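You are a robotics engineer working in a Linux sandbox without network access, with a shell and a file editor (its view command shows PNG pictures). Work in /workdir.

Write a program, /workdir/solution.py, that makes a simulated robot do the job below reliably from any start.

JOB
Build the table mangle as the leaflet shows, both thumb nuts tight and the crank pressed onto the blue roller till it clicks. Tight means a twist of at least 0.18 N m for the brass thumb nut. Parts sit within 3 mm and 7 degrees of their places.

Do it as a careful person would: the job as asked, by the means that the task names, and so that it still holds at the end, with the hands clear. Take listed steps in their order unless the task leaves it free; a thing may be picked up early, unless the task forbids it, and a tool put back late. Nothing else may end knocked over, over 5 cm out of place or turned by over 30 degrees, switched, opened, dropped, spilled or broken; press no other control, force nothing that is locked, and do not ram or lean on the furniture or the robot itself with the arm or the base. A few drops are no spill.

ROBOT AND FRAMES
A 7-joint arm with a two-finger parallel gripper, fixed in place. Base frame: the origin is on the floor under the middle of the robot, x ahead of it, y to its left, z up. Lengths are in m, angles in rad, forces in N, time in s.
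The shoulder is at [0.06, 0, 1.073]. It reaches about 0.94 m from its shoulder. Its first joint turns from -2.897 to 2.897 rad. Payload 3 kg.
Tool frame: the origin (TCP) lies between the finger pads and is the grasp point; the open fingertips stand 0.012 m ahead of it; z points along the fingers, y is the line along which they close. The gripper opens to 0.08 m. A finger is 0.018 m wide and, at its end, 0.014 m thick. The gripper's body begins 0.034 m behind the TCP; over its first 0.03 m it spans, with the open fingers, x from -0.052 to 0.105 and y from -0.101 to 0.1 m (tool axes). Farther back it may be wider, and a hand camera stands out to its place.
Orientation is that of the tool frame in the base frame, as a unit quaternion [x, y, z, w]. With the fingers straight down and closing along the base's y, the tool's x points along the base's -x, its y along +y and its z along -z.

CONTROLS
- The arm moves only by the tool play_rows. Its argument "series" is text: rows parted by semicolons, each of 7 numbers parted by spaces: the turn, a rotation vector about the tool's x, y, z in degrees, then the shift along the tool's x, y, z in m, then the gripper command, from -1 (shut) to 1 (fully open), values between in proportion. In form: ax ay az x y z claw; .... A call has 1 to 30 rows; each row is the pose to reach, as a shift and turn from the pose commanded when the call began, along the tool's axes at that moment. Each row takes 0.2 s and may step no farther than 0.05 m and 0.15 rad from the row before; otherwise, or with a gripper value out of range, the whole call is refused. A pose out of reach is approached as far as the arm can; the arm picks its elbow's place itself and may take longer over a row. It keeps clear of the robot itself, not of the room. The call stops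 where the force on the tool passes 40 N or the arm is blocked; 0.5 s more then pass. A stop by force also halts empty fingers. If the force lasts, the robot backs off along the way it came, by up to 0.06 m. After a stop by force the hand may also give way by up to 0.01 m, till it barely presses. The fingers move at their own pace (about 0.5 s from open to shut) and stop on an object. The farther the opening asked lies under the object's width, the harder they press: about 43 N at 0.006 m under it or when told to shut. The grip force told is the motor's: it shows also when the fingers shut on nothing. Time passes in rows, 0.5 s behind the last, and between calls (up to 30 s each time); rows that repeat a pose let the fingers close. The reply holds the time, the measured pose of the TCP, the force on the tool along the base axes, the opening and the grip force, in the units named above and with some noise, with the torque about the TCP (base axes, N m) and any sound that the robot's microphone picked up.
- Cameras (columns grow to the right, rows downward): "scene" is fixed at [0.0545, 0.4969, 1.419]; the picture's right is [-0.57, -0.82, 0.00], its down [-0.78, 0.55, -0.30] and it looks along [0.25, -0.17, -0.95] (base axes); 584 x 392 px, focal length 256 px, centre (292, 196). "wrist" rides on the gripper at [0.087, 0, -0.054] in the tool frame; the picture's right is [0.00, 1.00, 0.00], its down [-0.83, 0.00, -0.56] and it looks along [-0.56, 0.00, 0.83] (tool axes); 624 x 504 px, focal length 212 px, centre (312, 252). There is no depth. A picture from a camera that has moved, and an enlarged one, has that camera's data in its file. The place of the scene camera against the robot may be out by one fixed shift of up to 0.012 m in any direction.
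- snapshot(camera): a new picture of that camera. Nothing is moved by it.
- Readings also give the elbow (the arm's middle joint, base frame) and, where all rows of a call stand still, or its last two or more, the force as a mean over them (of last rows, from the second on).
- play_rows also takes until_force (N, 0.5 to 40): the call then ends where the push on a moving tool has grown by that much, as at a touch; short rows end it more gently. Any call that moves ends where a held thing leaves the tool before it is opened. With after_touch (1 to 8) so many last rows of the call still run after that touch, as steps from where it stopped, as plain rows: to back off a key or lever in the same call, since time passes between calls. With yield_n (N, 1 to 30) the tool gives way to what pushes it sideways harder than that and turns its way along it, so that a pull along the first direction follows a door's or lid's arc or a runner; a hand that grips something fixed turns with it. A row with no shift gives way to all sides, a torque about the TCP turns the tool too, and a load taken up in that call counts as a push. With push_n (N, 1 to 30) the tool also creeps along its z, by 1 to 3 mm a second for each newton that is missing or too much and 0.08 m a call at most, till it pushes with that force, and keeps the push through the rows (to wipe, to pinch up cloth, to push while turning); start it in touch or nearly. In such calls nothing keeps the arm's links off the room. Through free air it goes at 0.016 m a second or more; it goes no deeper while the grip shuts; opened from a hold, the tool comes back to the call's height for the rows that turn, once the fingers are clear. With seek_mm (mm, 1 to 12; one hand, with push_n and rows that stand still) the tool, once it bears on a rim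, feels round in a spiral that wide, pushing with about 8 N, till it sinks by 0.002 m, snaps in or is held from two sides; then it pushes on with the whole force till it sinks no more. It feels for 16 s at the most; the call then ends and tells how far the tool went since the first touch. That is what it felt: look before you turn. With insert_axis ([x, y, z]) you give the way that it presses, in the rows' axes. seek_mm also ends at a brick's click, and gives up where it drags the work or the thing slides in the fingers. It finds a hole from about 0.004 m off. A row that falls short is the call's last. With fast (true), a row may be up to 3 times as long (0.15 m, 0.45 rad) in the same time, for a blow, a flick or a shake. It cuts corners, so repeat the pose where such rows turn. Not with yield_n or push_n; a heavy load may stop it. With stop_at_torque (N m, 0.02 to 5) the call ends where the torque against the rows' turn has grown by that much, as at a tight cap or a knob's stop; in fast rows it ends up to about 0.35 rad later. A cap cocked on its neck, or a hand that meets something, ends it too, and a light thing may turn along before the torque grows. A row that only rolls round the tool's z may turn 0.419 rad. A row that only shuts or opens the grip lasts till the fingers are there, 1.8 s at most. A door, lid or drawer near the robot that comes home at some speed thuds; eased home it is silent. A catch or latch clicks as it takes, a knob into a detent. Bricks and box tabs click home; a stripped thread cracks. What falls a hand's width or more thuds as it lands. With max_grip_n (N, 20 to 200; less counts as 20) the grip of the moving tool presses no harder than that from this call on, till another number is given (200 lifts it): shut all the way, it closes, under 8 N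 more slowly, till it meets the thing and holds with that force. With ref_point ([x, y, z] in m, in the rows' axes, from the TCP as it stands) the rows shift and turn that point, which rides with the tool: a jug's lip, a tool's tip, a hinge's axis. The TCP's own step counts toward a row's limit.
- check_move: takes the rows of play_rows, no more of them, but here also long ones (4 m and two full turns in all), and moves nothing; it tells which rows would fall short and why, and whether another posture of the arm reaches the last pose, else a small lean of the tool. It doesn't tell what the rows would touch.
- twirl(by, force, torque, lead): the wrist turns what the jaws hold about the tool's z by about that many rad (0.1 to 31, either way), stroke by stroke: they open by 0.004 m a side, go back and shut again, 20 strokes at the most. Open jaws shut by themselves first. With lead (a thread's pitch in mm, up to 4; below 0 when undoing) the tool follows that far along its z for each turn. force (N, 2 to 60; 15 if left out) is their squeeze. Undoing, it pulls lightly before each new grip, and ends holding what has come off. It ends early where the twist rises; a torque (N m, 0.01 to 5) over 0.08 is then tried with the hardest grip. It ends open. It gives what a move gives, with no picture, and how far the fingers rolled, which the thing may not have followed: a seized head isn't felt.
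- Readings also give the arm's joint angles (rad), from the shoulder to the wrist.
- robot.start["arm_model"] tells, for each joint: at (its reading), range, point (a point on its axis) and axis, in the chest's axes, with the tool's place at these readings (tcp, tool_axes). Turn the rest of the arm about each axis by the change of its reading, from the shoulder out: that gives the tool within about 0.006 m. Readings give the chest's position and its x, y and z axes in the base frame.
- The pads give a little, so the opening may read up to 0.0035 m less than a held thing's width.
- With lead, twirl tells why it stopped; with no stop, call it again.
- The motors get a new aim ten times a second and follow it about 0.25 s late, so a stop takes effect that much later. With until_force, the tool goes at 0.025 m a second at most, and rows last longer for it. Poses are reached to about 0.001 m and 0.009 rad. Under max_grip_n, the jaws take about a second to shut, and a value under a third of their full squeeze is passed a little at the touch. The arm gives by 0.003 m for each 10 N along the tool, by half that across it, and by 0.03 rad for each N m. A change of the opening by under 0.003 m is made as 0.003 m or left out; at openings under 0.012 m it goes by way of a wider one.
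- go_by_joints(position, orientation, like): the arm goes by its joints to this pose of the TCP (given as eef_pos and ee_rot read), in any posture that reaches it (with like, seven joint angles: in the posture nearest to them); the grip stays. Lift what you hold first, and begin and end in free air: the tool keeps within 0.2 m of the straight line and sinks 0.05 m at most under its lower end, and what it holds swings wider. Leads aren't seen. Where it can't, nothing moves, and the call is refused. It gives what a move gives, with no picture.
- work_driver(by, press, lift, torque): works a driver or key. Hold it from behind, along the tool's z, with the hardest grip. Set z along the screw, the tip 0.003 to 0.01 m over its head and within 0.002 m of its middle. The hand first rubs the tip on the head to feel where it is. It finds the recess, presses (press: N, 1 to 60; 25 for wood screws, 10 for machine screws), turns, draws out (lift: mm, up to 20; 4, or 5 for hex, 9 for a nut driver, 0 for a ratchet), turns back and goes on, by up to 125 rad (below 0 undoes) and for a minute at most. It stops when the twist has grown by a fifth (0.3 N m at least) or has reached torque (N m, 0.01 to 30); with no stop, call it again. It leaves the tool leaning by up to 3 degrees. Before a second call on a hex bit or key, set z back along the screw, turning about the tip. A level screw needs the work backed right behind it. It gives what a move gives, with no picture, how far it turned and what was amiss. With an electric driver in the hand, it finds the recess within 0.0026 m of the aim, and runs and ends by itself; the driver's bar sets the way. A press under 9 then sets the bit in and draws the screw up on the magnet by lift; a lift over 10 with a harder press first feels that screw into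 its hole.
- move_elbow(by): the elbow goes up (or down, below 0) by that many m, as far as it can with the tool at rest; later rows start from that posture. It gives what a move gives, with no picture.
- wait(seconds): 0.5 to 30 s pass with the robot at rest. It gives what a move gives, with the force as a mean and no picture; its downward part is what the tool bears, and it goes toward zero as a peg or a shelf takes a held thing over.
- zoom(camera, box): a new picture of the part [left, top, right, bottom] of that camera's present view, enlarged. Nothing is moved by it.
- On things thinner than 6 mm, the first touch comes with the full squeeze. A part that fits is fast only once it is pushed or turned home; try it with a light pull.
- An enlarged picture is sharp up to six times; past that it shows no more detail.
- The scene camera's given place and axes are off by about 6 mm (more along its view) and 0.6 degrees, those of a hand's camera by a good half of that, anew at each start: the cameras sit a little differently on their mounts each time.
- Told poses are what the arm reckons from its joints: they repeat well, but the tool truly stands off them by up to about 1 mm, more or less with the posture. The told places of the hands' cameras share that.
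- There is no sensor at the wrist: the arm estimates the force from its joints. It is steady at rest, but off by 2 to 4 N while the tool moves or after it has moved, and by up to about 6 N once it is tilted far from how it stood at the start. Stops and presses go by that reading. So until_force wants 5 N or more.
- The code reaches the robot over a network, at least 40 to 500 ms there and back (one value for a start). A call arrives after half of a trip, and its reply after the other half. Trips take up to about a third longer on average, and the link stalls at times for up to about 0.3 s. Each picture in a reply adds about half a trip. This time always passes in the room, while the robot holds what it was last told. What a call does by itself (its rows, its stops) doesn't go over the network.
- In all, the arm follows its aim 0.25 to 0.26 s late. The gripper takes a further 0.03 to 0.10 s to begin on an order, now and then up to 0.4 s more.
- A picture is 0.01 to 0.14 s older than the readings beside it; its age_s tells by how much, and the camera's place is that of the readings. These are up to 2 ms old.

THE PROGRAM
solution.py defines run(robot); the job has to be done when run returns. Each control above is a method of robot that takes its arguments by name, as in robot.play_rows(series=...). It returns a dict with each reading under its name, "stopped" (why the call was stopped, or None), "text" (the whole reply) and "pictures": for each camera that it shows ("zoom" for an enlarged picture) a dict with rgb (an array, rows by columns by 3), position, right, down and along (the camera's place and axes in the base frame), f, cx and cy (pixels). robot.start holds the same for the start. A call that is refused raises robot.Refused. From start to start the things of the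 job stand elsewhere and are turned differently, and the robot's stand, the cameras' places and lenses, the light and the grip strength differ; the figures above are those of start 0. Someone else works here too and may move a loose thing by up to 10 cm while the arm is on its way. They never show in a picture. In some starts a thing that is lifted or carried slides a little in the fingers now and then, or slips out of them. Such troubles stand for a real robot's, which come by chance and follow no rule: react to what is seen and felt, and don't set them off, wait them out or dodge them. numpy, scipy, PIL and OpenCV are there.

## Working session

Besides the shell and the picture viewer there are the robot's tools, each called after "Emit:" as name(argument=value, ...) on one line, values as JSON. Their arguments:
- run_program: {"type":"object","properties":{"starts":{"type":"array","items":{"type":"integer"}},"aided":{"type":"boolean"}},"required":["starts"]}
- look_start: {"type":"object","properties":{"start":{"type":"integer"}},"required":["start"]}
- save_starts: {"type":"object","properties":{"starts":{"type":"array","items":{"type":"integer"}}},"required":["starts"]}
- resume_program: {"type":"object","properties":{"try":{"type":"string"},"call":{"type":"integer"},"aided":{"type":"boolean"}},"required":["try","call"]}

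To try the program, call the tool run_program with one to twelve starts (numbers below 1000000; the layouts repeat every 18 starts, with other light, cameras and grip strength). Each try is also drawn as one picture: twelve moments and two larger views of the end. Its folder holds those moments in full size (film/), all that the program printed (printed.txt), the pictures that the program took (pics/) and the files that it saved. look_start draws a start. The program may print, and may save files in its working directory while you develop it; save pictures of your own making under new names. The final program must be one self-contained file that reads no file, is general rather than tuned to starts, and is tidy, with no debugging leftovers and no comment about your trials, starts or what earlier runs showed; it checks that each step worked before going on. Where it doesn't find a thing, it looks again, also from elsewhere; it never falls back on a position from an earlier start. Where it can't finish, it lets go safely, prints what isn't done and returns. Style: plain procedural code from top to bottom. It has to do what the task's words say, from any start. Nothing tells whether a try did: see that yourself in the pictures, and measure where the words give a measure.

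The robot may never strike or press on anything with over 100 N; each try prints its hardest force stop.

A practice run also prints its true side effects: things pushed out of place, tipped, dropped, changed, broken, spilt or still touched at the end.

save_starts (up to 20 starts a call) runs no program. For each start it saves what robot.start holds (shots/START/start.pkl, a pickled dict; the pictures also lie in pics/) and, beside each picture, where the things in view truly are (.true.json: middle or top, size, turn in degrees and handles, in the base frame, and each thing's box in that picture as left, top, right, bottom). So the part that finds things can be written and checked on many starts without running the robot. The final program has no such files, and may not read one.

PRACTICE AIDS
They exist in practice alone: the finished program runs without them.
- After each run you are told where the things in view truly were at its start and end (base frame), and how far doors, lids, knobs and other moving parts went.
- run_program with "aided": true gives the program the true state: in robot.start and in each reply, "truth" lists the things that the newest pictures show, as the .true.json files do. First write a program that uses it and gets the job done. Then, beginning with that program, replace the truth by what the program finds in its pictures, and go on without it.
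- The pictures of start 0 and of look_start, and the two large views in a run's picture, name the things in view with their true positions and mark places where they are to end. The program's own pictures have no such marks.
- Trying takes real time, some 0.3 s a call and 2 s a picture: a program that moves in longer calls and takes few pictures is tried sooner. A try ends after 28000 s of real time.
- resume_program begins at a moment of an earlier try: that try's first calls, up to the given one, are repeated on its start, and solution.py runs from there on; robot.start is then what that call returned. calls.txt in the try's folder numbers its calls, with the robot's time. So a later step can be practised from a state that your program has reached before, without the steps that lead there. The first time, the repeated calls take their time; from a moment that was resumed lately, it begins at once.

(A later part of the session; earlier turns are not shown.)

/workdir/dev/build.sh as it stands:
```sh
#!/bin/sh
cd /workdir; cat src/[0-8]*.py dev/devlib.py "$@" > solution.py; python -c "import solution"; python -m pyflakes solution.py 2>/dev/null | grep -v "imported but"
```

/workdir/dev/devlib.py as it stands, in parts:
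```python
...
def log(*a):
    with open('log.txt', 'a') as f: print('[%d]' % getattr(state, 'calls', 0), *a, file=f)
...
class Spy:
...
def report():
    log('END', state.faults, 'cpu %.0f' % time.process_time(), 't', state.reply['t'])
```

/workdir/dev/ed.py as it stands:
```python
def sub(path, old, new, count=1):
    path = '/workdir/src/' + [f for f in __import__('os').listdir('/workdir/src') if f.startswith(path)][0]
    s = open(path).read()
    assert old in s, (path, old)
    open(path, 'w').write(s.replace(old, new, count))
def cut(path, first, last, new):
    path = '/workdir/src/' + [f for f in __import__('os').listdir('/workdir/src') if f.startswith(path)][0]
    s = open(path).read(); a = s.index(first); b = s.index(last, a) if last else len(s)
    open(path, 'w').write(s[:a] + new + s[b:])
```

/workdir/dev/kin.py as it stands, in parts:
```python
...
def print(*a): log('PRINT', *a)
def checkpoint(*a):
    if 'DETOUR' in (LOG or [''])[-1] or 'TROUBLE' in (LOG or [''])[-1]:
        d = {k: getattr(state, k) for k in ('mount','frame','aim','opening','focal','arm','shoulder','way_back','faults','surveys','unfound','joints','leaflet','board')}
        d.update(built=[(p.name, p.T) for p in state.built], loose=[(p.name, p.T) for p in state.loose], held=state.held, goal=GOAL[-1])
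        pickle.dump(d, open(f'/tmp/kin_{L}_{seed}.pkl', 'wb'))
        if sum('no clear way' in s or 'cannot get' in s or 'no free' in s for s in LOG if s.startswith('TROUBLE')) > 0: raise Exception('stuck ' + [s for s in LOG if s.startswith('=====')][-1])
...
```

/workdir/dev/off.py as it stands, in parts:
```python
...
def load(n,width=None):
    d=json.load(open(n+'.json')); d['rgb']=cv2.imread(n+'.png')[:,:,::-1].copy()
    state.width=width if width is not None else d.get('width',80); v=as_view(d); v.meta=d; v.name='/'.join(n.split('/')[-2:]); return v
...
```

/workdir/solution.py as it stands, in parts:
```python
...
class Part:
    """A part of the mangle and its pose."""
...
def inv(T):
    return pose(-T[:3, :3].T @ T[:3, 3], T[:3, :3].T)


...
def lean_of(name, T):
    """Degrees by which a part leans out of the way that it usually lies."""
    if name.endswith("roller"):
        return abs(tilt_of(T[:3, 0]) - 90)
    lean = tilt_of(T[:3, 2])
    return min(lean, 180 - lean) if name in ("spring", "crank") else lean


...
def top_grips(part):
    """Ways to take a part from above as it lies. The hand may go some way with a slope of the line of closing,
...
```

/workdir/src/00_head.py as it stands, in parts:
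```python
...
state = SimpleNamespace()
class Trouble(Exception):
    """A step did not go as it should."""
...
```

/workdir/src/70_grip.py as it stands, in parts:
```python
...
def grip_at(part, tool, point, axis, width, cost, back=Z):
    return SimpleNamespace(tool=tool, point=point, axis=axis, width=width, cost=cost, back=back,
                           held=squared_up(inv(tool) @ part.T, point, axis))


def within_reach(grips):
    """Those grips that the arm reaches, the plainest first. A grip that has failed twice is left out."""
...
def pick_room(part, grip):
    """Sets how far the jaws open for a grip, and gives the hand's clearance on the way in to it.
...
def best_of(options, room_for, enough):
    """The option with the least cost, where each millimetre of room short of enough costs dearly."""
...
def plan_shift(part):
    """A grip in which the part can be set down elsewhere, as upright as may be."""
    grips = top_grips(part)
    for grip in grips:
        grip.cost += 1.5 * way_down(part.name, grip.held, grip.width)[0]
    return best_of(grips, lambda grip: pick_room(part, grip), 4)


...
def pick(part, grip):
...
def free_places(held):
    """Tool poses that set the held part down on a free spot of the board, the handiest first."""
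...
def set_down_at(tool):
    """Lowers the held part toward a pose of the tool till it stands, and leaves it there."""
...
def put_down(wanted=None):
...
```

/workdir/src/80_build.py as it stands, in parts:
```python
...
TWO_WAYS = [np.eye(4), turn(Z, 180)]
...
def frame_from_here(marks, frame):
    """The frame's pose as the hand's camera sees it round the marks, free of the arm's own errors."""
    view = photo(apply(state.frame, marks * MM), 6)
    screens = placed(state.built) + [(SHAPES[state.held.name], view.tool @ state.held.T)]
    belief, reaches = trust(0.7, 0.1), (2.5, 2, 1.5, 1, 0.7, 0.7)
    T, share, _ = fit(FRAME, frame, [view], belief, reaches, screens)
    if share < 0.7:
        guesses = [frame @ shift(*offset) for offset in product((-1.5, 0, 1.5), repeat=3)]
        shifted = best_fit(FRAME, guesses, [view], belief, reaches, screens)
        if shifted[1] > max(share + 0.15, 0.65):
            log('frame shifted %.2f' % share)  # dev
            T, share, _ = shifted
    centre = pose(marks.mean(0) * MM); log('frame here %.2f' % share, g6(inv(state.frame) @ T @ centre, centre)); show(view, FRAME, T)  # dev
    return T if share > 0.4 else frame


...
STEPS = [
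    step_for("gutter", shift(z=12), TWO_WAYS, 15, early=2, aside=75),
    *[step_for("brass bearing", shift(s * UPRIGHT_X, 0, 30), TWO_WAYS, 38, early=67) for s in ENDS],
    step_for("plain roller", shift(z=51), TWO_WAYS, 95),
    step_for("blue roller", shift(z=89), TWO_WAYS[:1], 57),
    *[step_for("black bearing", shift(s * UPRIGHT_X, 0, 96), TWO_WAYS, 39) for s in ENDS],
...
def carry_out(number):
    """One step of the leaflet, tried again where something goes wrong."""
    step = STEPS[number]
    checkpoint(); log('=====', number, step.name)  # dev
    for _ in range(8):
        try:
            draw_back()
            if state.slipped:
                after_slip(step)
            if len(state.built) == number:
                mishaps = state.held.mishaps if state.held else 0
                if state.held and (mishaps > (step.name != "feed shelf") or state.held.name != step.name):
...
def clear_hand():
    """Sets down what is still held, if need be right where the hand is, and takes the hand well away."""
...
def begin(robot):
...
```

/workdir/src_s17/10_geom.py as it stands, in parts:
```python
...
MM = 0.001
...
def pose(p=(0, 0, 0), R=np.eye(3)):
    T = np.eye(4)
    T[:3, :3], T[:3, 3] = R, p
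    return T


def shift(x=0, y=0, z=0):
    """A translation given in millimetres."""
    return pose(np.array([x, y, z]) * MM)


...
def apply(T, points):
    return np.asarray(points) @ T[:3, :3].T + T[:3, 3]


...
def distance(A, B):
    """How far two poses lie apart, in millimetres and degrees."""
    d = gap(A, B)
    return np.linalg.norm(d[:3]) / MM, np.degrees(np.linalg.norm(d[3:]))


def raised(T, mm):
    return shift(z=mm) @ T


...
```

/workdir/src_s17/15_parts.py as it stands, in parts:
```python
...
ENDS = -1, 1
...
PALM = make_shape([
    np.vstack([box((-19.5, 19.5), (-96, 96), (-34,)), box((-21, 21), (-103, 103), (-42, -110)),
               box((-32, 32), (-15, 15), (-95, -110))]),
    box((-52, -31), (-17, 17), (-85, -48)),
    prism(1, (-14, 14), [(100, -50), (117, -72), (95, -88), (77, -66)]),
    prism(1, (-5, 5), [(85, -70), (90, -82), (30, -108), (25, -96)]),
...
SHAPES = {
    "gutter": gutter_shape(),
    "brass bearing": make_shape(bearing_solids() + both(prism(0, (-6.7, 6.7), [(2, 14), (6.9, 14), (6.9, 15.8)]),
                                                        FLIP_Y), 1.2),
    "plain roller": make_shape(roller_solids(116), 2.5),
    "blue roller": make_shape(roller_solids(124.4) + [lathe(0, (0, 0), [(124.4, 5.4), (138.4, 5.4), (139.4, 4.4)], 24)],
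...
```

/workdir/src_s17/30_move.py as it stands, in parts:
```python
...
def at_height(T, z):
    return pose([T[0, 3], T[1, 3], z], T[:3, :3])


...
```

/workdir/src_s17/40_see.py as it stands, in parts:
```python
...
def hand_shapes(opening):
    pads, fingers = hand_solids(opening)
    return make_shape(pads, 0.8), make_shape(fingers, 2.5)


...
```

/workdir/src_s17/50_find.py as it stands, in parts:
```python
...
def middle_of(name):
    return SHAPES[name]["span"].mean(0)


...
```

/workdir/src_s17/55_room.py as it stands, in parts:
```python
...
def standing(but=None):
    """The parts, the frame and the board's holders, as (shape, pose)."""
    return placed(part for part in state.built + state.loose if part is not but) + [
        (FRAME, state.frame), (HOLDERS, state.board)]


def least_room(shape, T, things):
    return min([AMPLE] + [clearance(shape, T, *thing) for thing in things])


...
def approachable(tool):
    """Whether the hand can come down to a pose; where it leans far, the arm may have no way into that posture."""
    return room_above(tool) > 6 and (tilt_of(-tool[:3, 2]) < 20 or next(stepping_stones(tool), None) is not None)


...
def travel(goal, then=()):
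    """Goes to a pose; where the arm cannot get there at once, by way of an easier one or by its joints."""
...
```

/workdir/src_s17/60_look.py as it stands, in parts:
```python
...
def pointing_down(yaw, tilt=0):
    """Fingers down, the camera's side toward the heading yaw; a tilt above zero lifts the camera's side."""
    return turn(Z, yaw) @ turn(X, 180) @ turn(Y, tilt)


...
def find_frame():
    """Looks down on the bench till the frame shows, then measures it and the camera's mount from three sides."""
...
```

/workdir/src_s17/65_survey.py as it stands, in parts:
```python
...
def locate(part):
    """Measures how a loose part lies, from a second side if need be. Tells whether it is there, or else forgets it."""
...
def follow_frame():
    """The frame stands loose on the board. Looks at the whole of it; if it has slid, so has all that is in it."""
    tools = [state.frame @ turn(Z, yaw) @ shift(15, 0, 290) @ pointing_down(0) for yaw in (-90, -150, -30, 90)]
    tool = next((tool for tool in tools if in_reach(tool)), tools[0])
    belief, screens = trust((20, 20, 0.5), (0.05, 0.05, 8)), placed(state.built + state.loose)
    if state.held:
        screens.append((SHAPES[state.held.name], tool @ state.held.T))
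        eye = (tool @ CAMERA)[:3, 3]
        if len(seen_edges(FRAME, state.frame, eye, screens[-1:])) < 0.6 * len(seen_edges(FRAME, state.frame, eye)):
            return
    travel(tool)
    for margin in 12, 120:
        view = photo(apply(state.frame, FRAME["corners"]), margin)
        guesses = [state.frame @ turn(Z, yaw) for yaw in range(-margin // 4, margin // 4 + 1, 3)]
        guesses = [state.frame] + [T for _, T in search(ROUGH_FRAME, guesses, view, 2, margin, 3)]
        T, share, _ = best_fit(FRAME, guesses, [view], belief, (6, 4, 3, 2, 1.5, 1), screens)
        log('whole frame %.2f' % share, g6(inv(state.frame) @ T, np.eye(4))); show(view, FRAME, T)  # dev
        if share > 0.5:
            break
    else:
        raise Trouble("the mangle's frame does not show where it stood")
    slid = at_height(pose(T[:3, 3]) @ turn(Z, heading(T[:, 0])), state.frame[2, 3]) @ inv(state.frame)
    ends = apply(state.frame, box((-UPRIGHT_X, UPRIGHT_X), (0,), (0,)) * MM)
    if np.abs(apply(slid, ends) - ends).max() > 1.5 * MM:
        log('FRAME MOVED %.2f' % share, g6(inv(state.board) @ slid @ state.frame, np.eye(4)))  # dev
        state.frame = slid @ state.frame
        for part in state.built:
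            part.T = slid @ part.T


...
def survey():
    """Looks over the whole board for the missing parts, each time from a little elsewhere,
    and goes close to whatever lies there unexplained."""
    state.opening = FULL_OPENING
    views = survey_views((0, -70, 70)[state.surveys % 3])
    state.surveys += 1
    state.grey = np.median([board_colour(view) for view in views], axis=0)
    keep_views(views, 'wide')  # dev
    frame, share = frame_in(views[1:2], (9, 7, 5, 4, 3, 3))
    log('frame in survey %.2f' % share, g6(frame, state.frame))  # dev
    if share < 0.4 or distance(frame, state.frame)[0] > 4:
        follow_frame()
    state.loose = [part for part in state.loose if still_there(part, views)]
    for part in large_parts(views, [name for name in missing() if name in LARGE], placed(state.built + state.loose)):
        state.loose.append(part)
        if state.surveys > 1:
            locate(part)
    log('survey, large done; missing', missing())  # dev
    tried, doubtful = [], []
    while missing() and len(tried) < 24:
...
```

```bash
cd /workdir && cat > /tmp/e2.py <<'E'
exec(open('dev/ed.py').read())
sub('80', '''    """The frame's pose as the hand's camera sees it round the marks, free of the arm's own errors."""''',
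'''    """The frame's pose as the hand's camera sees it round the marks, free of the arm's own errors.
    Where little of it shows, it is taken on trust only if it has just been seen."""''')
sub('80', '''    return T if share > 0.4 else frame
''', '''    if share < 0.5 and frame is state.frame and not state.frame_seen:
        raise Trouble("the mangle's frame does not show as it should")
    return T if share > 0.4 else frame
''')
sub('80', '''    step = STEPS[number]
    checkpoint()''', '''    step, state.frame_seen = STEPS[number], False
    checkpoint()''')
sub('65', '''    slid = at_height(pose(T[:3, 3])''', '''    state.frame_seen = True
    slid = at_height(pose(T[:3, 3])''')
sub('65', '''    if share < 0.4 or distance(frame, state.frame)[0] > 4:
''', '''    mm, degrees = distance(frame, state.frame)
    if share < 0.4 or mm > 4 or degrees > 1:
''')
E
python /tmp/e2.py && cat > dev/x_side.py <<'E'

def run(robot):
    """dev test: lay the shelf on its side, then let the program recover it and fit it"""
    global way_down
    robot = Spy(robot); begin(robot); find_frame(); survey()
    STEPS.insert(0, STEPS.pop())
    shelf = next(p for p in state.loose if p.name == 'feed shelf'); locate(shelf)
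    def flat_grips(shelf):
        grips = []
        for side, end in product(TWO_WAYS, ENDS):
            leg = side @ shift(end * 65, 0, 28); held_at = leg @ shift(y=-6) @ pointing_down(90, 62); tool = shelf.T @ held_at
            grips.append(grip_at(shelf, tool, leg[:3, 3] / MM, held_at[:3, 1], 16, 0, -tool[:3, 2]))
        return within_reach(grips)
    for _ in range(2):
        grip = best_of(flat_grips(shelf), lambda g: pick_room(shelf, g), 4)
        if grip: break
        pick(shelf, plan_shift(shelf)); put_down(); shelf = state.loose[-1]; locate(shelf)
    pick(shelf, grip)
    keep = way_down
    def side_down(name, held, width):
        tool = pointing_down(0, -12)
        corners = apply(tool @ held, SHAPES[name]["corners"])
        return 0, pose(-np.r_[apply(tool @ held, middle_of(name))[:2], corners[:, 2].min()]) @ tool
    way_down = side_down
    hand = [PALM, hand_shapes(26)[1]]
    spots = [t for t in free_places(state.held) if least_room(SHAPES['feed shelf'], t @ state.held.T, standing()) > 20 and all(least_room(s, t, standing()) > 10 for s in hand) and approachable(raised(t, 20))]
    tool = spots[int(abs(state.mount[0, 3]) * 1e6) % len(spots)]
    way_down = keep
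    travel(raised(tool, 20), [tool]); set_down_at(tool)
    log('LAID ON SIDE')
    try:
        carry_out(0)
    except Trouble as t:
        print('FAILED', t)
    clear_hand(); report()
E
sh dev/build.sh dev/x_side.py
```

```text
(no output)
```

Emit:
run_program(starts=[160,161,162,163,164,165], aided=true)

```text
start 160: the program ran to its end; ended at 2645 s after 820 calls; force stops 0; side effects: none; picture: runs/057_start160/film.png
truly, at the start (base frame, m): table mangle frame middle [0.518, 0.419, 0.808], turned -45.0 degrees; mangle gutter middle [0.438, 0.344, 0.737], turned -45.0 degrees; plain roller middle [0.757, 0.212, 0.748], turned -134.0 degrees; drive roller middle [0.712, 0.151, 0.748], turned -137.0 degrees; brass bearing middle [0.2, 0.336, 0.732], turned -150.0 degrees; black bearing middle [0.277, 0.574, 0.741], turned -178.0 degrees; coil spring middle [0.361, 0.502, 0.741], turned -45.0 degrees; brass bearing middle [0.269, 0.495, 0.736], turned -40.0 degrees; black bearing middle [0.334, 0.36, 0.741], turned 57.0 degrees; coil spring middle [0.286, 0.383, 0.741], turned 163.0 degrees; mangle top bar middle [0.346, 0.622, 0.742], turned -45.0 degrees; feed shelf middle [0.162, 0.465, 0.757], turned -9.0 degrees; brass thumb nut middle [0.298, 0.31, 0.737], turned 69.0 degrees; brass thumb nut middle [0.102, 0.604, 0.732], turned 37.0 degrees; black roller crank middle [0.546, 0.069, 0.739], turned 34.0 degrees; grey work board middle [0.467, 0.325, 0.732], turned -45.0 degrees
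truly, at the end (base frame, m): table mangle frame middle [0.518, 0.419, 0.808], turned -45.0 degrees; mangle gutter middle [0.438, 0.344, 0.737], turned -45.0 degrees; plain roller middle [0.757, 0.212, 0.748], turned -134.0 degrees; drive roller middle [0.712, 0.151, 0.748], turned -137.0 degrees; brass bearing middle [0.2, 0.336, 0.732], turned -150.0 degrees; black bearing middle [0.277, 0.574, 0.741], turned -178.0 degrees; coil spring middle [0.361, 0.502, 0.741], turned -45.0 degrees; brass bearing middle [0.269, 0.495, 0.736], turned -40.0 degrees; black bearing middle [0.334, 0.36, 0.741], turned 57.0 degrees; coil spring middle [0.286, 0.383, 0.741], turned 163.0 degrees; mangle top bar middle [0.346, 0.622, 0.742], turned -45.0 degrees; feed shelf middle [0.468, 0.185, 0.745], turned -30.0 degrees; brass thumb nut middle [0.298, 0.31, 0.737], turned 69.0 degrees; brass thumb nut middle [0.102, 0.604, 0.732], turned 37.0 degrees; black roller crank middle [0.546, 0.069, 0.739], turned 34.0 degrees; grey work board middle [0.467, 0.325, 0.732], turned -45.0 degrees
Trying again: the feed shelf could not be laid handy.
Trying again: the feed shelf could not be laid handy.
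Trying again: the feed shelf could not be laid handy.
Trying again: the feed shelf could not be laid handy.
Trying again: the feed shelf could not be laid handy.
Trying again: the feed shelf could not be laid handy.
Trying again: the feed shelf could not be laid handy.
Trying again: the feed shelf could not be laid handy.
FAILED the feed shelf could not be fitted

start 161: the program ran to its end; ended at 2515 s after 746 calls; force stops 0; side effects: none; picture: runs/057_start161/film.png
truly, at the start (base frame, m): table mangle frame middle [0.471, -0.456, 0.808], turned -135.0 degrees; mangle gutter middle [0.208, -0.436, 0.737], turned 131.0 degrees; plain roller middle [0.263, -0.693, 0.748], turned 137.0 degrees; drive roller middle [0.202, -0.648, 0.748], turned 133.0 degrees; brass bearing middle [0.422, -0.273, 0.736], turned 19.0 degrees; black bearing middle [0.354, -0.287, 0.741], turned 54.0 degrees; coil spring middle [0.555, -0.299, 0.741], turned -135.0 degrees; brass bearing middle [0.598, -0.204, 0.736], turned -7.0 degrees; black bearing middle [0.384, -0.194, 0.741], turned -146.0 degrees; coil spring middle [0.673, -0.095, 0.741], turned 148.0 degrees; mangle top bar middle [0.675, -0.285, 0.742], turned -135.0 degrees; feed shelf middle [0.557, -0.105, 0.757], turned 47.0 degrees; brass thumb nut middle [0.668, -0.198, 0.737], turned -23.0 degrees; brass thumb nut middle [0.728, -0.139, 0.737], turned 37.0 degrees; black roller crank middle [0.329, -0.401, 0.739], turned -72.0 degrees; grey work board middle [0.378, -0.404, 0.732], turned -135.0 degrees
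truly, at the end (base frame, m): table mangle frame middle [0.471, -0.456, 0.808], turned -135.0 degrees; mangle gutter middle [0.208, -0.436, 0.737], turned 131.0 degrees; plain roller middle [0.263, -0.693, 0.748], turned 137.0 degrees; drive roller middle [0.202, -0.648, 0.748], turned 133.0 degrees; brass bearing middle [0.422, -0.273, 0.736], turned 19.0 degrees; black bearing middle [0.354, -0.287, 0.741], turned 54.0 degrees; coil spring middle [0.555, -0.299, 0.741], turned -135.0 degrees; brass bearing middle [0.598, -0.204, 0.736], turned -7.0 degrees; black bearing middle [0.384, -0.194, 0.741], turned -146.0 degrees; coil spring middle [0.673, -0.095, 0.741], turned 148.0 degrees; mangle top bar middle [0.675, -0.285, 0.742], turned -135.0 degrees; feed shelf middle [0.535, -0.193, 0.745], turned -90.0 degrees; brass thumb nut middle [0.668, -0.198, 0.737], turned -23.0 degrees; brass thumb nut middle [0.728, -0.139, 0.737], turned 37.0 degrees; black roller crank middle [0.329, -0.401, 0.739], turned -72.0 degrees; grey work board middle [0.378, -0.404, 0.732], turned -135.0 degrees
Trying again: the feed shelf is no longer where it was.
Trying again: the feed shelf could not be laid handy.
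Trying again: the feed shelf could not be laid handy.
Trying again: the feed shelf could not be laid handy.
Trying again: the feed shelf could not be laid handy.
Trying again: the feed shelf could not be laid handy.
Trying again: the feed shelf could not be laid handy.
Trying again: the feed shelf could not be laid handy.
FAILED the feed shelf could not be fitted

start 162: the program ran to its end; ended at 2507 s after 807 calls; force stops 0; side effects: none; picture: runs/057_start162/film.png
truly, at the start (base frame, m): table mangle frame middle [0.483, 0.525, 0.808], turned -45.0 degrees; mangle gutter middle [0.407, 0.332, 0.737], turned -172.0 degrees; plain roller middle [0.721, 0.318, 0.748], turned -133.0 degrees; drive roller middle [0.676, 0.257, 0.748], turned -137.0 degrees; brass bearing middle [0.231, 0.585, 0.736], turned 159.0 degrees; black bearing middle [0.153, 0.683, 0.745], turned 179.0 degrees; coil spring middle [0.325, 0.608, 0.741], turned -45.0 degrees; brass bearing middle [0.226, 0.409, 0.736], turned 44.0 degrees; black bearing middle [0.124, 0.734, 0.741], turned 31.0 degrees; coil spring middle [0.081, 0.653, 0.741], turned 24.0 degrees; mangle top bar middle [0.298, 0.759, 0.742], turned -39.0 degrees; feed shelf middle [0.148, 0.559, 0.757], turned -45.0 degrees; brass thumb nut middle [0.069, 0.711, 0.73], turned 50.0 degrees; brass thumb nut middle [0.302, 0.552, 0.737], turned -6.0 degrees; black roller crank middle [0.508, 0.134, 0.74], turned -172.0 degrees; grey work board middle [0.431, 0.431, 0.732], turned -45.0 degrees
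truly, at the end (base frame, m): table mangle frame middle [0.483, 0.525, 0.808], turned -45.0 degrees; mangle gutter middle [0.407, 0.332, 0.737], turned -172.0 degrees; plain roller middle [0.721, 0.318, 0.748], turned -133.0 degrees; drive roller middle [0.676, 0.257, 0.748], turned -137.0 degrees; brass bearing middle [0.138, 0.567, 0.736], turned 155.0 degrees; black bearing middle [0.153, 0.683, 0.745], turned 179.0 degrees; coil spring middle [0.325, 0.608, 0.741], turned -45.0 degrees; brass bearing middle [0.226, 0.409, 0.736], turned 44.0 degrees; black bearing middle [0.124, 0.734, 0.741], turned 31.0 degrees; coil spring middle [0.081, 0.653, 0.741], turned 24.0 degrees; mangle top bar middle [0.298, 0.759, 0.742], turned -39.0 degrees; feed shelf middle [0.304, 0.461, 0.745], turned 150.0 degrees; brass thumb nut middle [0.069, 0.711, 0.73], turned 50.0 degrees; brass thumb nut middle [0.302, 0.552, 0.737], turned -6.0 degrees; black roller crank middle [0.508, 0.134, 0.74], turned -172.0 degrees; grey work board middle [0.431, 0.431, 0.732], turned -45.0 degrees
Trying again: the feed shelf could not be laid handy.
Trying again: the feed shelf could not be laid handy.
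Trying again: the feed shelf could not be laid handy.
Trying again: the feed shelf could not be laid handy.
Trying again: the feed shelf could not be laid handy.
Trying again: the feed shelf could not be laid handy.
Trying again: the feed shelf could not be laid handy.
Trying again: the feed shelf could not be laid handy.
FAILED the feed shelf could not be fitted

start 163: the program ran to its end; ended at 2519 s after 725 calls; force stops 0; side effects: none; picture: runs/057_start163/film.png
truly, at the start (base frame, m): table mangle frame middle [0.518, 0.49, 0.808], turned -45.0 degrees; mangle gutter middle [0.458, 0.24, 0.737], turned 46.0 degrees; plain roller middle [0.757, 0.283, 0.748], turned -133.0 degrees; drive roller middle [0.712, 0.222, 0.748], turned -136.0 degrees; brass bearing middle [0.272, 0.624, 0.736], turned -20.0 degrees; black bearing middle [0.371, 0.503, 0.741], turned 81.0 degrees; coil spring middle [0.361, 0.573, 0.741], turned -45.0 degrees; brass bearing middle [0.219, 0.682, 0.736], turned -105.0 degrees; black bearing middle [0.345, 0.373, 0.741], turned 20.0 degrees; coil spring middle [0.154, 0.588, 0.741], turned 74.0 degrees; mangle top bar middle [0.346, 0.693, 0.742], turned -45.0 degrees; feed shelf middle [0.221, 0.47, 0.757], turned 172.0 degrees; brass thumb nut middle [0.103, 0.545, 0.737], turned -159.0 degrees; brass thumb nut middle [0.176, 0.723, 0.737], turned 80.0 degrees; black roller crank middle [0.3, 0.319, 0.735], turned 143.0 degrees
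truly, at the end (base frame, m): table mangle frame middle [0.518, 0.49, 0.808], turned -45.0 degrees; mangle gutter middle [0.458, 0.24, 0.737], turned 46.0 degrees; plain roller middle [0.757, 0.283, 0.748], turned -133.0 degrees; drive roller middle [0.712, 0.222, 0.748], turned -136.0 degrees; brass bearing middle [0.272, 0.624, 0.736], turned -20.0 degrees; black bearing middle [0.371, 0.503, 0.741], turned 81.0 degrees; coil spring middle [0.361, 0.573, 0.741], turned -45.0 degrees; brass bearing middle [0.219, 0.682, 0.736], turned -105.0 degrees; black bearing middle [0.345, 0.373, 0.741], turned 20.0 degrees; coil spring middle [0.154, 0.588, 0.741], turned 74.0 degrees; mangle top bar middle [0.346, 0.693, 0.742], turned -45.0 degrees; feed shelf middle [0.277, 0.489, 0.745], turned -90.0 degrees; brass thumb nut middle [0.103, 0.545, 0.737], turned -159.0 degrees; brass thumb nut middle [0.176, 0.723, 0.737], turned 80.0 degrees; black roller crank middle [0.3, 0.319, 0.735], turned 143.0 degrees; grey work board middle [0.467, 0.396, 0.732], turned -45.0 degrees
Trying again: the feed shelf could not be laid handy.
Trying again: the feed shelf is no longer where it was.
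Trying again: the feed shelf is no longer where it was.
Trying again: the feed shelf could not be laid handy.
Trying again: the feed shelf could not be laid handy.
Trying again: the feed shelf could not be laid handy.
Trying again: the feed shelf could not be laid handy.
Trying again: the feed shelf could not be laid handy.
FAILED the feed shelf could not be fitted

start 164: the program ran to its end; ended at 2676 s after 786 calls; force stops 0; side effects: none; picture: runs/057_start164/film.png
truly, at the start (base frame, m): table mangle frame middle [0.613, 0.03, 0.808], turned -90.0 degrees; mangle gutter middle [0.453, 0.087, 0.737], turned 82.0 degrees; plain roller middle [0.635, -0.285, 0.748], turned -178.0 degrees; drive roller middle [0.56, -0.296, 0.748], turned 178.0 degrees; brass bearing middle [0.363, 0.004, 0.736], turned 67.0 degrees; black bearing middle [0.325, 0.349, 0.736], turned 176.0 degrees; coil spring middle [0.56, 0.2, 0.741], turned -90.0 degrees; brass bearing middle [0.466, 0.297, 0.736], turned 45.0 degrees; black bearing middle [0.462, 0.423, 0.741], turned 167.0 degrees; coil spring middle [0.468, 0.242, 0.741], turned 78.0 degrees; mangle top bar middle [0.635, 0.295, 0.742], turned -90.0 degrees; feed shelf middle [0.4, 0.29, 0.757], turned -90.0 degrees; brass thumb nut middle [0.327, 0.304, 0.73], turned 99.0 degrees; brass thumb nut middle [0.545, 0.427, 0.737], turned -25.0 degrees; black roller crank middle [0.49, -0.093, 0.739], turned 7.0 degrees; grey work board middle [0.51, 0.0, 0.732], turned -90.0 degrees
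truly, at the end (base frame, m): table mangle frame middle [0.613, 0.03, 0.808], turned -90.0 degrees; mangle gutter middle [0.453, 0.087, 0.737], turned 82.0 degrees; plain roller middle [0.635, -0.285, 0.748], turned -178.0 degrees; drive roller middle [0.56, -0.296, 0.748], turned 178.0 degrees; brass bearing middle [0.363, 0.004, 0.736], turned 67.0 degrees; black bearing middle [0.325, 0.349, 0.736], turned 176.0 degrees; coil spring middle [0.56, 0.2, 0.741], turned -90.0 degrees; brass bearing middle [0.466, 0.297, 0.736], turned 45.0 degrees; black bearing middle [0.462, 0.423, 0.741], turned 167.0 degrees; coil spring middle [0.468, 0.242, 0.741], turned 78.0 degrees; mangle top bar middle [0.635, 0.295, 0.742], turned -90.0 degrees; feed shelf middle [0.381, -0.16, 0.745], turned 90.0 degrees; brass thumb nut middle [0.327, 0.304, 0.73], turned 99.0 degrees; brass thumb nut middle [0.545, 0.427, 0.737], turned -25.0 degrees; black roller crank middle [0.49, -0.093, 0.739], turned 7.0 degrees; grey work board middle [0.51, 0.0, 0.732], turned -90.0 degrees
Trying again: the feed shelf could not be laid handy.
Trying again: the feed shelf could not be laid handy.
Trying again: the feed shelf could not be laid handy.
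Trying again: the feed shelf could not be laid handy.
Trying again: the feed shelf could not be laid handy.
Trying again: the feed shelf is no longer where it was.
Trying again: the feed shelf could not be laid handy.
Trying again: the feed shelf could not be laid handy.
FAILED the feed shelf could not be fitted

start 165: the program ran to its end; ended at 2649 s after 799 calls; force stops 0; side effects: none; picture: runs/057_start165/film.png
truly, at the start (base frame, m): table mangle frame middle [0.491, 0.515, 0.808], turned -44.0 degrees; mangle gutter middle [0.352, 0.359, 0.737], turned 11.0 degrees; plain roller middle [0.731, 0.31, 0.748], turned -132.0 degrees; drive roller middle [0.687, 0.248, 0.748], turned -136.0 degrees; brass bearing middle [0.287, 0.526, 0.736], turned -123.0 degrees; black bearing middle [0.288, 0.452, 0.741], turned 23.0 degrees; coil spring middle [0.332, 0.596, 0.741], turned -44.0 degrees; brass bearing middle [0.268, 0.6, 0.736], turned -3.0 degrees; black bearing middle [0.164, 0.458, 0.741], turned 76.0 degrees; coil spring middle [0.231, 0.545, 0.741], turned 175.0 degrees; mangle top bar middle [0.316, 0.716, 0.742], turned -44.0 degrees; feed shelf middle [0.095, 0.562, 0.757], turned 157.0 degrees; brass thumb nut middle [0.149, 0.667, 0.737], turned -179.0 degrees; brass thumb nut middle [0.153, 0.731, 0.737], turned -170.0 degrees; black roller crank middle [0.611, 0.23, 0.739], turned -56.0 degrees; grey work board middle [0.44, 0.42, 0.732], turned -44.0 degrees
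truly, at the end (base frame, m): table mangle frame middle [0.491, 0.515, 0.808], turned -44.0 degrees; mangle gutter middle [0.352, 0.359, 0.737], turned 11.0 degrees; plain roller middle [0.731, 0.31, 0.748], turned -132.0 degrees; drive roller middle [0.687, 0.248, 0.748], turned -136.0 degrees; brass bearing middle [0.287, 0.526, 0.736], turned -123.0 degrees; black bearing middle [0.288, 0.452, 0.741], turned 23.0 degrees; coil spring middle [0.332, 0.596, 0.741], turned -44.0 degrees; brass bearing middle [0.268, 0.6, 0.736], turned -3.0 degrees; black bearing middle [0.164, 0.458, 0.741], turned 76.0 degrees; coil spring middle [0.231, 0.545, 0.741], turned 175.0 degrees; mangle top bar middle [0.316, 0.716, 0.742], turned -44.0 degrees; feed shelf middle [0.484, 0.279, 0.745], turned 0.0 degrees; brass thumb nut middle [0.149, 0.667, 0.737], turned -179.0 degrees; brass thumb nut middle [0.153, 0.731, 0.737], turned -170.0 degrees; black roller crank middle [0.611, 0.23, 0.739], turned -56.0 degrees; grey work board middle [0.44, 0.42, 0.732], turned -44.0 degrees
Trying again: the feed shelf could not be laid handy.
Trying again: the feed shelf could not be laid handy.
Trying again: the feed shelf could not be laid handy.
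Trying again: the feed shelf could not be laid handy.
Trying again: the feed shelf could not be laid handy.
Trying again: the feed shelf could not be laid handy.
Trying again: the feed shelf could not be laid handy.
Trying again: the feed shelf could not be laid handy.
FAILED the feed shelf could not be fitted
```

```bash
cd /workdir && grep -A45 "LAID ON SIDE" runs/057_start160/log.txt | cut -c1-170; for s in 161 162 163 164 165; do grep -E "grip feed|put down" runs/057_start$s/log.txt | head -7 | cut -c1-150; echo; done
```

```text
[78] LAID ON SIDE
[78] CHECKPOINT cpu 122
[78] ===== 0 feed shelf
[82]    feed shelf False e0.75 c1.00 lean 74 True
[82]    feed shelf True e0.75 c1.00 lean 74 True
[82] match feed shelf 0.75 [  41. -241.   16.] lean 74 truth feed shelf T74 [ 0.1  0.1 -0.8]
[82] grip feed shelf [-65   0  25] [1. 0. 0.] tilt 0 30
[84] hover fit 0.75 [ 0.6  0.2 -0.1 -0.1 -0.1 -0.1]
[86] feel 30.0 left 0.1 F [-0.3  0.2  1.8] None [-0.1  0.   0.1 -0.1  0.2 -0. ]
[87] gripped w 15.0 of 16.0 F [-0.4  0.3  2.1] [ 0.1 -0.  -0.2  0.1  0.1 -0. ]
[88] swung 0.95/0.95 [-0.2  0.1  0.   0.  -0.1 -0.1]
[88] in hand 0.95/0.97 w 15.0 [-0.2  0.1  0.   0.  -0.1 -0.1] [0.  0.2 3.2 0.  3.5 0.1]
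[89] put down feed shelf [  66.61 -224.37   14.41] tilt 0 lean 74
[91] feel 20.0 left -0.1 F [ 0.1 -0.2  0.4] None [-0.1  0.5 -0.1  0.   0.1 -0.2]
[94] elbow 0.012 [ 0.06  0.35  0.38  2.62 -0.56  0.24 -0.08] [-0.1  0.5 -0.1  0.1  0.1 -0.2]
[98]    feed shelf False e0.79 c1.00 lean 73 True
[98]    feed shelf True e0.77 c1.00 lean 73 True
[98] match feed shelf 0.79 [ 130. -210.   16.] lean 73 truth feed shelf T74 [-0.2  0.4 -0.8]
[98] grip feed shelf [-65   0  25] [1. 0. 0.] tilt 0 30
[100] hover fit 0.83 [ 0.5  0.2 -0.3  0.1 -0.3 -0.1]
[102] feel 30.0 left 0.1 F [-1.   0.4  1.9] None [-0.  -0.1  0.1  0.1  0.1  0. ]
[103] gripped w 15.0 of 16.0 F [-1.1  0.6  2.3] [-0.2  0.   0.2  0.1  0.   0. ]
[104] swung 0.91/0.91 [-0.3 -0.  -0.1 -0.   0.3  0. ]
[104] in hand 0.91/0.96 w 15.0 [-0.3 -0.  -0.1 -0.   0.3  0. ] [-0.3  0.1  2.2 -0.1  2.5  0. ]
[105] put down feed shelf [  66.58 -224.6    14.76] tilt -2 lean 75
[107] feel 20.0 left 0.2 F [-0.9  1.1  2.3] None [-0.3  0.5  0.2 -0.  -0.1  0. ]
[113]    feed shelf False e0.73 c1.00 lean 74 True
[113]    feed shelf True e0.73 c1.00 lean 74 True
[113] match feed shelf 0.73 [ 130. -210.   16.] lean 74 truth feed shelf T74 [ 0.1 -0.4 -0.9]
[113] grip feed shelf [-65   0  25] [1. 0. 0.] tilt 0 30
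[115] hover fit 0.85 [ 0.5  0.1 -0.1  0.  -0.2 -0.1]
[117] feel 30.0 left -0.2 F [-1.2 -0.1  2.4] None [-0.2  0.9 -0.2 -0.2  0.   0.3]
[118] gripped w 15.0 of 16.0 F [-1.2 -0.1  2.1] [ 0.5  0.6 -0.1 -0.1  0.2  0.3]
[119] swung 0.88/0.88 [-0.5 -0.   0.1 -0.  -0.1  0.2]
[119] in hand 0.88/0.96 w 15.0 [-0.5 -0.   0.1 -0.  -0.1  0.2] [-0.4  0.2  3.2 -0.1  3.3  0.2]
[120] put down feed shelf [  66.54 -224.02   14.66] tilt 0 lean 74
[122] feel 20.0 left 0.1 F [0.6 0.5 1.4] None [-0.6  0.6  0.1 -0.  -0.1  0.1]
[128]    feed shelf False e0.84 c1.00 lean 73 True
[128]    feed shelf True e0.84 c1.00 lean 73 True
[128] match feed shelf 0.84 [ 130. -211.   16.] lean 73 truth feed shelf T74 [-0.3  0.2 -0.5]
[128] grip feed shelf [-65   0  25] [1. 0. 0.] tilt 0 30
[130] hover fit 0.83 [ 0.5  0.2 -0.5  0.1 -0.3 -0.1]
[132] feel 30.0 left -0.5 F [-0.4 -0.1  2.3] None [-0.4  0.5 -0.5 -0.2 -0.2 -0. ]
[133] gripped w 15.0 of 16.0 F [-0.5  0.   2.4] [ 0.1  0.7 -0.4 -0.3  0.  -0. ]
[134] swung 0.92/0.92 [-0.3 -0.1 -0.1  0.   0.2  0.1]
[134] in hand 0.92/0.97 w 15.0 [-0.3 -0.1 -0.1  0.   0.2  0.1] [-0.4  0.2  2.8 -0.1  3.   0.1]
[66] grip feed shelf [-65.   0.  28.] [-1.  0.  0.] tilt 62 24
[82] grip feed shelf [65  0 25] [1. 0. 0.] tilt 0 30
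[90] put down feed shelf [ 420.25 -241.81   14.51] tilt 2 lean 75
[99] grip feed shelf [65. -0. 29.] [-0.91  0.42  0.  ] tilt 4 30
[117] grip feed shelf [-65   0  25] [1. 0. 0.] tilt 0 24
[124] put down feed shelf [-277.57 -194.64   14.39] tilt 0 lean 75
[132] grip feed shelf [65  0 25] [1. 0. 0.] tilt 0 30

[63] grip feed shelf [-65.   0.  28.] [-1.  0.  0.] tilt 62 24
[79] grip feed shelf [-65   0  25] [1. 0. 0.] tilt 0 30
[86] put down feed shelf [-143.55 -194.33   14.5 ] tilt 0 lean 74
[94] grip feed shelf [-65   0  25] [1. 0. 0.] tilt 0 30
[101] put down feed shelf [-143.57 -193.94   14.83] tilt 0 lean 74
[109] grip feed shelf [-65   0  25] [1. 0. 0.] tilt 0 30
[116] put down feed shelf [-143.6  -194.19   14.77] tilt 0 lean 74

[84] grip feed shelf [-65.   0.  28.] [ 1. -0.  0.] tilt 62 30
[105] grip feed shelf [-65   0  25] [1. 0. 0.] tilt 0 30
[112] put down feed shelf [ 420.13 -242.13   14.99] tilt 0 lean 74
[122] grip feed shelf [65  0 25] [1. 0. 0.] tilt 0 24
[130] put down feed shelf [-125.43 -227.4    14.6 ] tilt 0 lean 74
[139] grip feed shelf [-65   0  25] [1. 0. 0.] tilt 0 30
[147] put down feed shelf [-125.98 -227.82   15.93] tilt 2 lean 75

[63] grip feed shelf [-65.   0.  28.] [-1.  0.  0.] tilt 62 24
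[85] grip feed shelf [65  0 25] [1. 0. 0.] tilt 0 30
[92] put down feed shelf [ 124.99 -243.84   14.53] tilt 0 lean 75
[100] grip feed shelf [-65   0  25] [1. 0. 0.] tilt 0 30
[107] put down feed shelf [ 255.21 -243.76   14.8 ] tilt 0 lean 75
[115] grip feed shelf [-65   0  25] [1. 0. 0.] tilt 0 30
[122] put down feed shelf [ 255.18 -243.37   14.65] tilt 0 lean 75

[58] grip feed shelf [65. -0. 28.] [-1.  0.  0.] tilt 62 30
[75] grip feed shelf [-65   0  25] [1. 0. 0.] tilt 0 30
[82] put down feed shelf [ 112.24 -224.28   14.71] tilt 0 lean 74
[90] grip feed shelf [-65   0  25] [1. 0. 0.] tilt 0 30
[97] put down feed shelf [ 111.91 -223.9    15.61] tilt -2 lean 75
[105] grip feed shelf [-65   0  25] [1. 0. 0.] tilt 0 30
[112] put down feed shelf [ 111.56 -223.52   14.55] tilt -2 lean 75
```

```bash
cd /workdir && cat > dev/side2.py <<'E'
import sys,pickle,os
sys.path.insert(0,'/workdir'); os.chdir('/tmp')
from solution import *
import solution as S
d=pickle.load(open('/workdir/'+sys.argv[1],'rb'))
for k,v in d.items(): setattr(state,k,[Part(*p) for p in v] if k in('built','loose') else v)
state.width=80; state.tool=state.aim
shelf=next(p for p in state.loose if p.name=='feed shelf')
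print(lean_of(shelf.name,shelf.T))
rows=[]
for g in top_grips(shelf):
    c,tool=way_down(shelf.name,g.held,g.width)
    rel=np.degrees(np.arccos(-(g.held[2,2])))
    rows.append((g.cost+1.5*c,g.cost,c,g.point,np.degrees(np.arcsin(g.tool[2,0])),rel,g.held[0,2],lean_of(shelf.name,tool@g.held),np.degrees(np.arcsin(tool[2,0])),pick_room(shelf,g), (inv(g.held)[:3,3]/MM).round(1)))
for r in sorted(rows,key=lambda r:r[0])[:40]: print('tot %.1f grip %.1f down %.1f %s tilt %.0f rel %.0f camside %.1f -> lean %.0f tilt %.0f room %.1f %s'%r)
E
python dev/side2.py runs/057_start160/cp078.pkl
```

```text
74.39999999994157
tot 9.8 grip 4.4 down 3.6 (-65, 0, 25) tilt -15 rel 59 camside 0.9 -> lean 1 tilt 60 room 0.0 [-65.   -0.7  25.2]
tot 11.7 grip 6.3 down 3.6 (65, 0, 25) tilt -15 rel 59 camside 0.9 -> lean 1 tilt 60 room 0.0 [65.  -0.7 25.2]
tot 14.2 grip 9.3 down 3.3 (-65, 0, 25) tilt 35 rel 39 camside -0.6 -> lean 1 tilt -38 room 0.0 [-65.   -0.9  25.2]
tot 14.3 grip 9.7 down 3.1 (-65, 0, 25) tilt -25 rel 49 camside 0.8 -> lean 1 tilt 50 room 0.0 [-65.   -0.9  25.2]
tot 14.8 grip 3.7 down 7.4 (65, 0, 25) tilt -10 rel 64 camside 0.9 -> lean 4 tilt 60 room 1.3 [65.  -0.4 25.1]
tot 14.9 grip 12.2 down 1.8 (-65, 0, 25) tilt 46 rel 28 camside -0.5 -> lean 0 tilt -28 room 0.0 [-65.   -0.5  25.1]
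tot 15.0 grip 11.1 down 2.6 (-65, 0, 25) tilt -30 rel 44 camside 0.7 -> lean 0 tilt 44 room 0.0 [-65.   -0.9  25.2]
tot 16.5 grip 13.2 down 2.2 (-65, 0, 25) tilt -38 rel 36 camside 0.6 -> lean 0 tilt 36 room 0.0 [-65.   -0.8  25.2]
tot 19.8 grip 15.2 down 3.1 (-65, 0, 14) tilt -25 rel 49 camside 0.8 -> lean 1 tilt 50 room 0.0 [-65.   -3.7  15. ]
tot 20.4 grip 17.7 down 1.8 (-65, 0, 14) tilt 46 rel 28 camside -0.5 -> lean 0 tilt -28 room 0.0 [-65.   -3.4  14.9]
tot 20.4 grip 16.5 down 2.6 (-65, 0, 14) tilt -30 rel 44 camside 0.7 -> lean 0 tilt 44 room 0.0 [-65.   -3.7  15. ]
tot 22.0 grip 18.7 down 2.2 (-65, 0, 14) tilt -38 rel 36 camside 0.6 -> lean 0 tilt 36 room 0.0 [-65.   -3.7  15. ]
tot 23.6 grip 1.1 down 15.0 (65, 0, 25) tilt 0 rel 74 camside 1.0 -> lean 74 tilt 0 room 5.0 [65. -0. 25.]
tot 23.9 grip 1.4 down 15.0 (-65, 0, 25) tilt 0 rel 74 camside 1.0 -> lean 74 tilt 0 room 4.9 [-65.  -0.  25.]
tot 26.7 grip 3.4 down 15.5 (65, 0, 25) tilt 10 rel 84 camside 1.0 -> lean 74 tilt 10 room 7.0 [65.  -0.4 25.1]
tot 26.7 grip 4.2 down 15.0 (65, 0, 25) tilt 0 rel 74 camside -1.0 -> lean 74 tilt 0 room 5.0 [65.  0. 25.]
tot 26.9 grip 3.6 down 15.5 (-65, 0, 25) tilt 10 rel 84 camside 1.0 -> lean 74 tilt 10 room 7.0 [-65.   -0.4  25.1]
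tot 29.1 grip 6.6 down 15.0 (65, 0, 14) tilt 0 rel 74 camside 1.0 -> lean 74 tilt 0 room 7.0 [65.  -2.7 14.8]
tot 29.4 grip 6.9 down 15.0 (-65, 0, 14) tilt 0 rel 74 camside 1.0 -> lean 74 tilt 0 room 7.0 [-65.   -2.7  14.8]
tot 29.7 grip 4.7 down 16.7 (65, 0, 25) tilt 15 rel 89 camside 1.0 -> lean 75 tilt 14 room 7.0 [65.  -0.7 25.2]
tot 29.8 grip 6.6 down 15.5 (65, 0, 25) tilt -10 rel 84 camside -1.0 -> lean 74 tilt -10 room 7.0 [65.  -0.4 25.1]
tot 29.9 grip 4.8 down 16.7 (-65, 0, 25) tilt 15 rel 89 camside 1.0 -> lean 75 tilt 14 room 7.0 [-65.   -0.7  25.2]
tot 30.1 grip 6.8 down 15.5 (65, 0, 25) tilt 10 rel 64 camside -0.9 -> lean 74 tilt 10 room 1.3 [65.  -0.4 25.1]
tot 31.7 grip 8.5 down 15.5 (-65, 0, 25) tilt -10 rel 84 camside -1.0 -> lean 74 tilt -10 room 7.0 [-65.   -0.4  25.1]
tot 31.9 grip 8.7 down 15.5 (-65, 0, 14) tilt 10 rel 64 camside -0.9 -> lean 74 tilt 10 room 3.6 [-65.   -3.3  14.9]
tot 32.1 grip 9.6 down 15.0 (65, 0, 8) tilt 0 rel 74 camside 1.0 -> lean 74 tilt 0 room 7.0 [65.  -4.3  9.2]
tot 32.2 grip 8.9 down 15.5 (65, 0, 14) tilt -10 rel 64 camside 0.9 -> lean 74 tilt -10 room 3.6 [65.  -3.3 14.9]
tot 32.2 grip 8.9 down 15.5 (65, 0, 14) tilt 10 rel 84 camside 1.0 -> lean 74 tilt 10 room 7.0 [65.  -3.3 14.9]
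tot 32.2 grip 9.7 down 15.0 (65, 0, 14) tilt 0 rel 74 camside -1.0 -> lean 74 tilt 0 room 7.0 [65.  -2.7 14.8]
tot 32.3 grip 6.5 down 17.2 (-65, 0, 25) tilt 25 rel 49 camside -0.8 -> lean 73 tilt 24 room 0.0 [-65.   -0.9  25.2]
tot 32.3 grip 9.8 down 15.0 (-65, 0, 8) tilt 0 rel 74 camside 1.0 -> lean 74 tilt 0 room 7.0 [-65.   -4.3   9.2]
tot 32.4 grip 9.1 down 15.5 (-65, 0, 14) tilt 10 rel 84 camside 1.0 -> lean 74 tilt 10 room 7.0 [-65.   -3.3  14.9]
tot 32.6 grip 7.6 down 16.7 (-65, 0, 25) tilt 15 rel 59 camside -0.9 -> lean 73 tilt 14 room 0.0 [-65.   -0.7  25.2]
tot 32.8 grip 7.8 down 16.7 (65, 0, 25) tilt -15 rel 89 camside -1.0 -> lean 75 tilt -14 room 7.0 [65.  -0.7 25.2]
tot 32.9 grip 7.1 down 17.2 (65, 0, 25) tilt 25 rel 99 camside 1.0 -> lean 75 tilt 24 room 7.0 [65.  -0.9 25.2]
tot 33.1 grip 7.3 down 17.2 (-65, 0, 25) tilt 25 rel 99 camside 1.0 -> lean 75 tilt 24 room 7.0 [-65.   -0.9  25.2]
tot 33.4 grip 8.4 down 16.7 (-65, 0, 25) tilt -15 rel 89 camside -1.0 -> lean 75 tilt -14 room 7.0 [-65.   -0.7  25.2]
tot 33.7 grip 10.5 down 15.5 (-65, 0, 14) tilt -10 rel 64 camside 0.9 -> lean 74 tilt -10 room 3.6 [-65.   -3.3  14.9]
tot 34.5 grip 9.5 down 16.7 (65, 0, 25) tilt 15 rel 59 camside -0.9 -> lean 73 tilt 14 room 0.0 [65.  -0.7 25.2]
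tot 34.9 grip 9.8 down 16.7 (-65, 0, 14) tilt -15 rel 59 camside 0.9 -> lean 73 tilt -14 room 0.0 [-65.   -3.5  15. ]
```

```bash
cd /workdir && for s in 161 163 164; do grep -B7 -A8 "no longer" runs/057_start$s/log.txt | grep -v -E "still|False e|True e" | cut -c1-150 | head -34; echo ----; done
```

```text
[90] put down feed shelf [ 420.25 -241.81   14.51] tilt 2 lean 75
[93] feel 20.0 left -0.1 F [0. 1. 1.] None [-0.1 -0.1 -0.1  0.2  0.2  0.2]
[99] match feed shelf 0.79 [ 399. -180.   21.] lean 60 truth feed shelf T74 [-0.3 -0.5  5.7]
[99] grip feed shelf [65. -0. 29.] [-0.91  0.42  0.  ] tilt 4 30
[102] hover fit 0.31 [-0.1  3.3  0.6  1.   0.5 -1.4]
[102] TROUBLE the feed shelf is no longer where it was
[102] CHECKPOINT cpu 213
[108] frame in survey 0.78 [-0.2  0.3 -0.3 -0.   0.   0.1]
----
[196] TROUBLE the feed shelf could not be laid handy
[196] CHECKPOINT cpu 361
[200] match feed shelf 0.81 [-170. -180.   21.] lean 60 truth feed shelf T74 [-0.6 -0.7  5.1]
[200] grip feed shelf [65  0 25] [1. 0. 0.] tilt -15 30
[202] hover fit 0.32 [-0.9  0.3  0.4  0.2  0.3  0.3]
[202] TROUBLE the feed shelf is no longer where it was
[202] CHECKPOINT cpu 388
[208] frame in survey 0.83 [-0.2 -0.3 -0.7 -0.1  0.   0.1]
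--
[253] put down feed shelf [-125.91 -227.97   14.62] tilt 0 lean 75
[255] feel 20.0 left 0.4 F [-0.6  0.1  2.1] None [-0.4  0.4  0.4  0.2  0.  -0. ]
[261] match feed shelf 0.82 [-170. -180.   21.] lean 60 truth feed shelf T74 [-0.3 -0.6  5.1]
[261] grip feed shelf [65  0 25] [1. 0. 0.] tilt -15 30
[263] hover fit 0.32 [-0.6  0.   0.1  0.3 -0.1  0.4]
[263] TROUBLE the feed shelf is no longer where it was
[263] CHECKPOINT cpu 545
[269] frame in survey 0.81 [-0.3 -0.1 -0.6 -0.1  0.  -0.1]
----
[579] put down feed shelf [ 255.17 -243.6    14.81] tilt 0 lean 75
[581] feel 20.0 left -0.1 F [0.  0.  1.8] None [ 0.3  0.9 -0.1 -0.1  0.3  0. ]
[587] match feed shelf 0.82 [ 191. -239.   20.] lean 62 truth feed shelf T74 [ 0.2 -0.8  4.2]
[587] grip feed shelf [65. -0. 29.] [-0.91  0.42  0.  ] tilt 2 30
[590] hover fit 0.44 [ 3.2  1.3  0.7  0.6 -0.8 -0.1]
[590] TROUBLE the feed shelf is no longer where it was
[590] CHECKPOINT cpu 1290
[591] elbow 0.012 [ 0.74  0.27 -0.92  2.82 -0.93  0.22 -2.17] [ 0.2  0.1 -0.4  0.2  0.   0.4]
[595] elbow 0.012 [ 0.15  0.31 -0.72  1.88  0.01  1.32 -0.58] [ 0.8  0.5 -0.4  0.1  0.2  0.3]
[599] frame in survey 0.81 [-0.1  0.4 -0.3  0.   0.1 -0. ]
----
```

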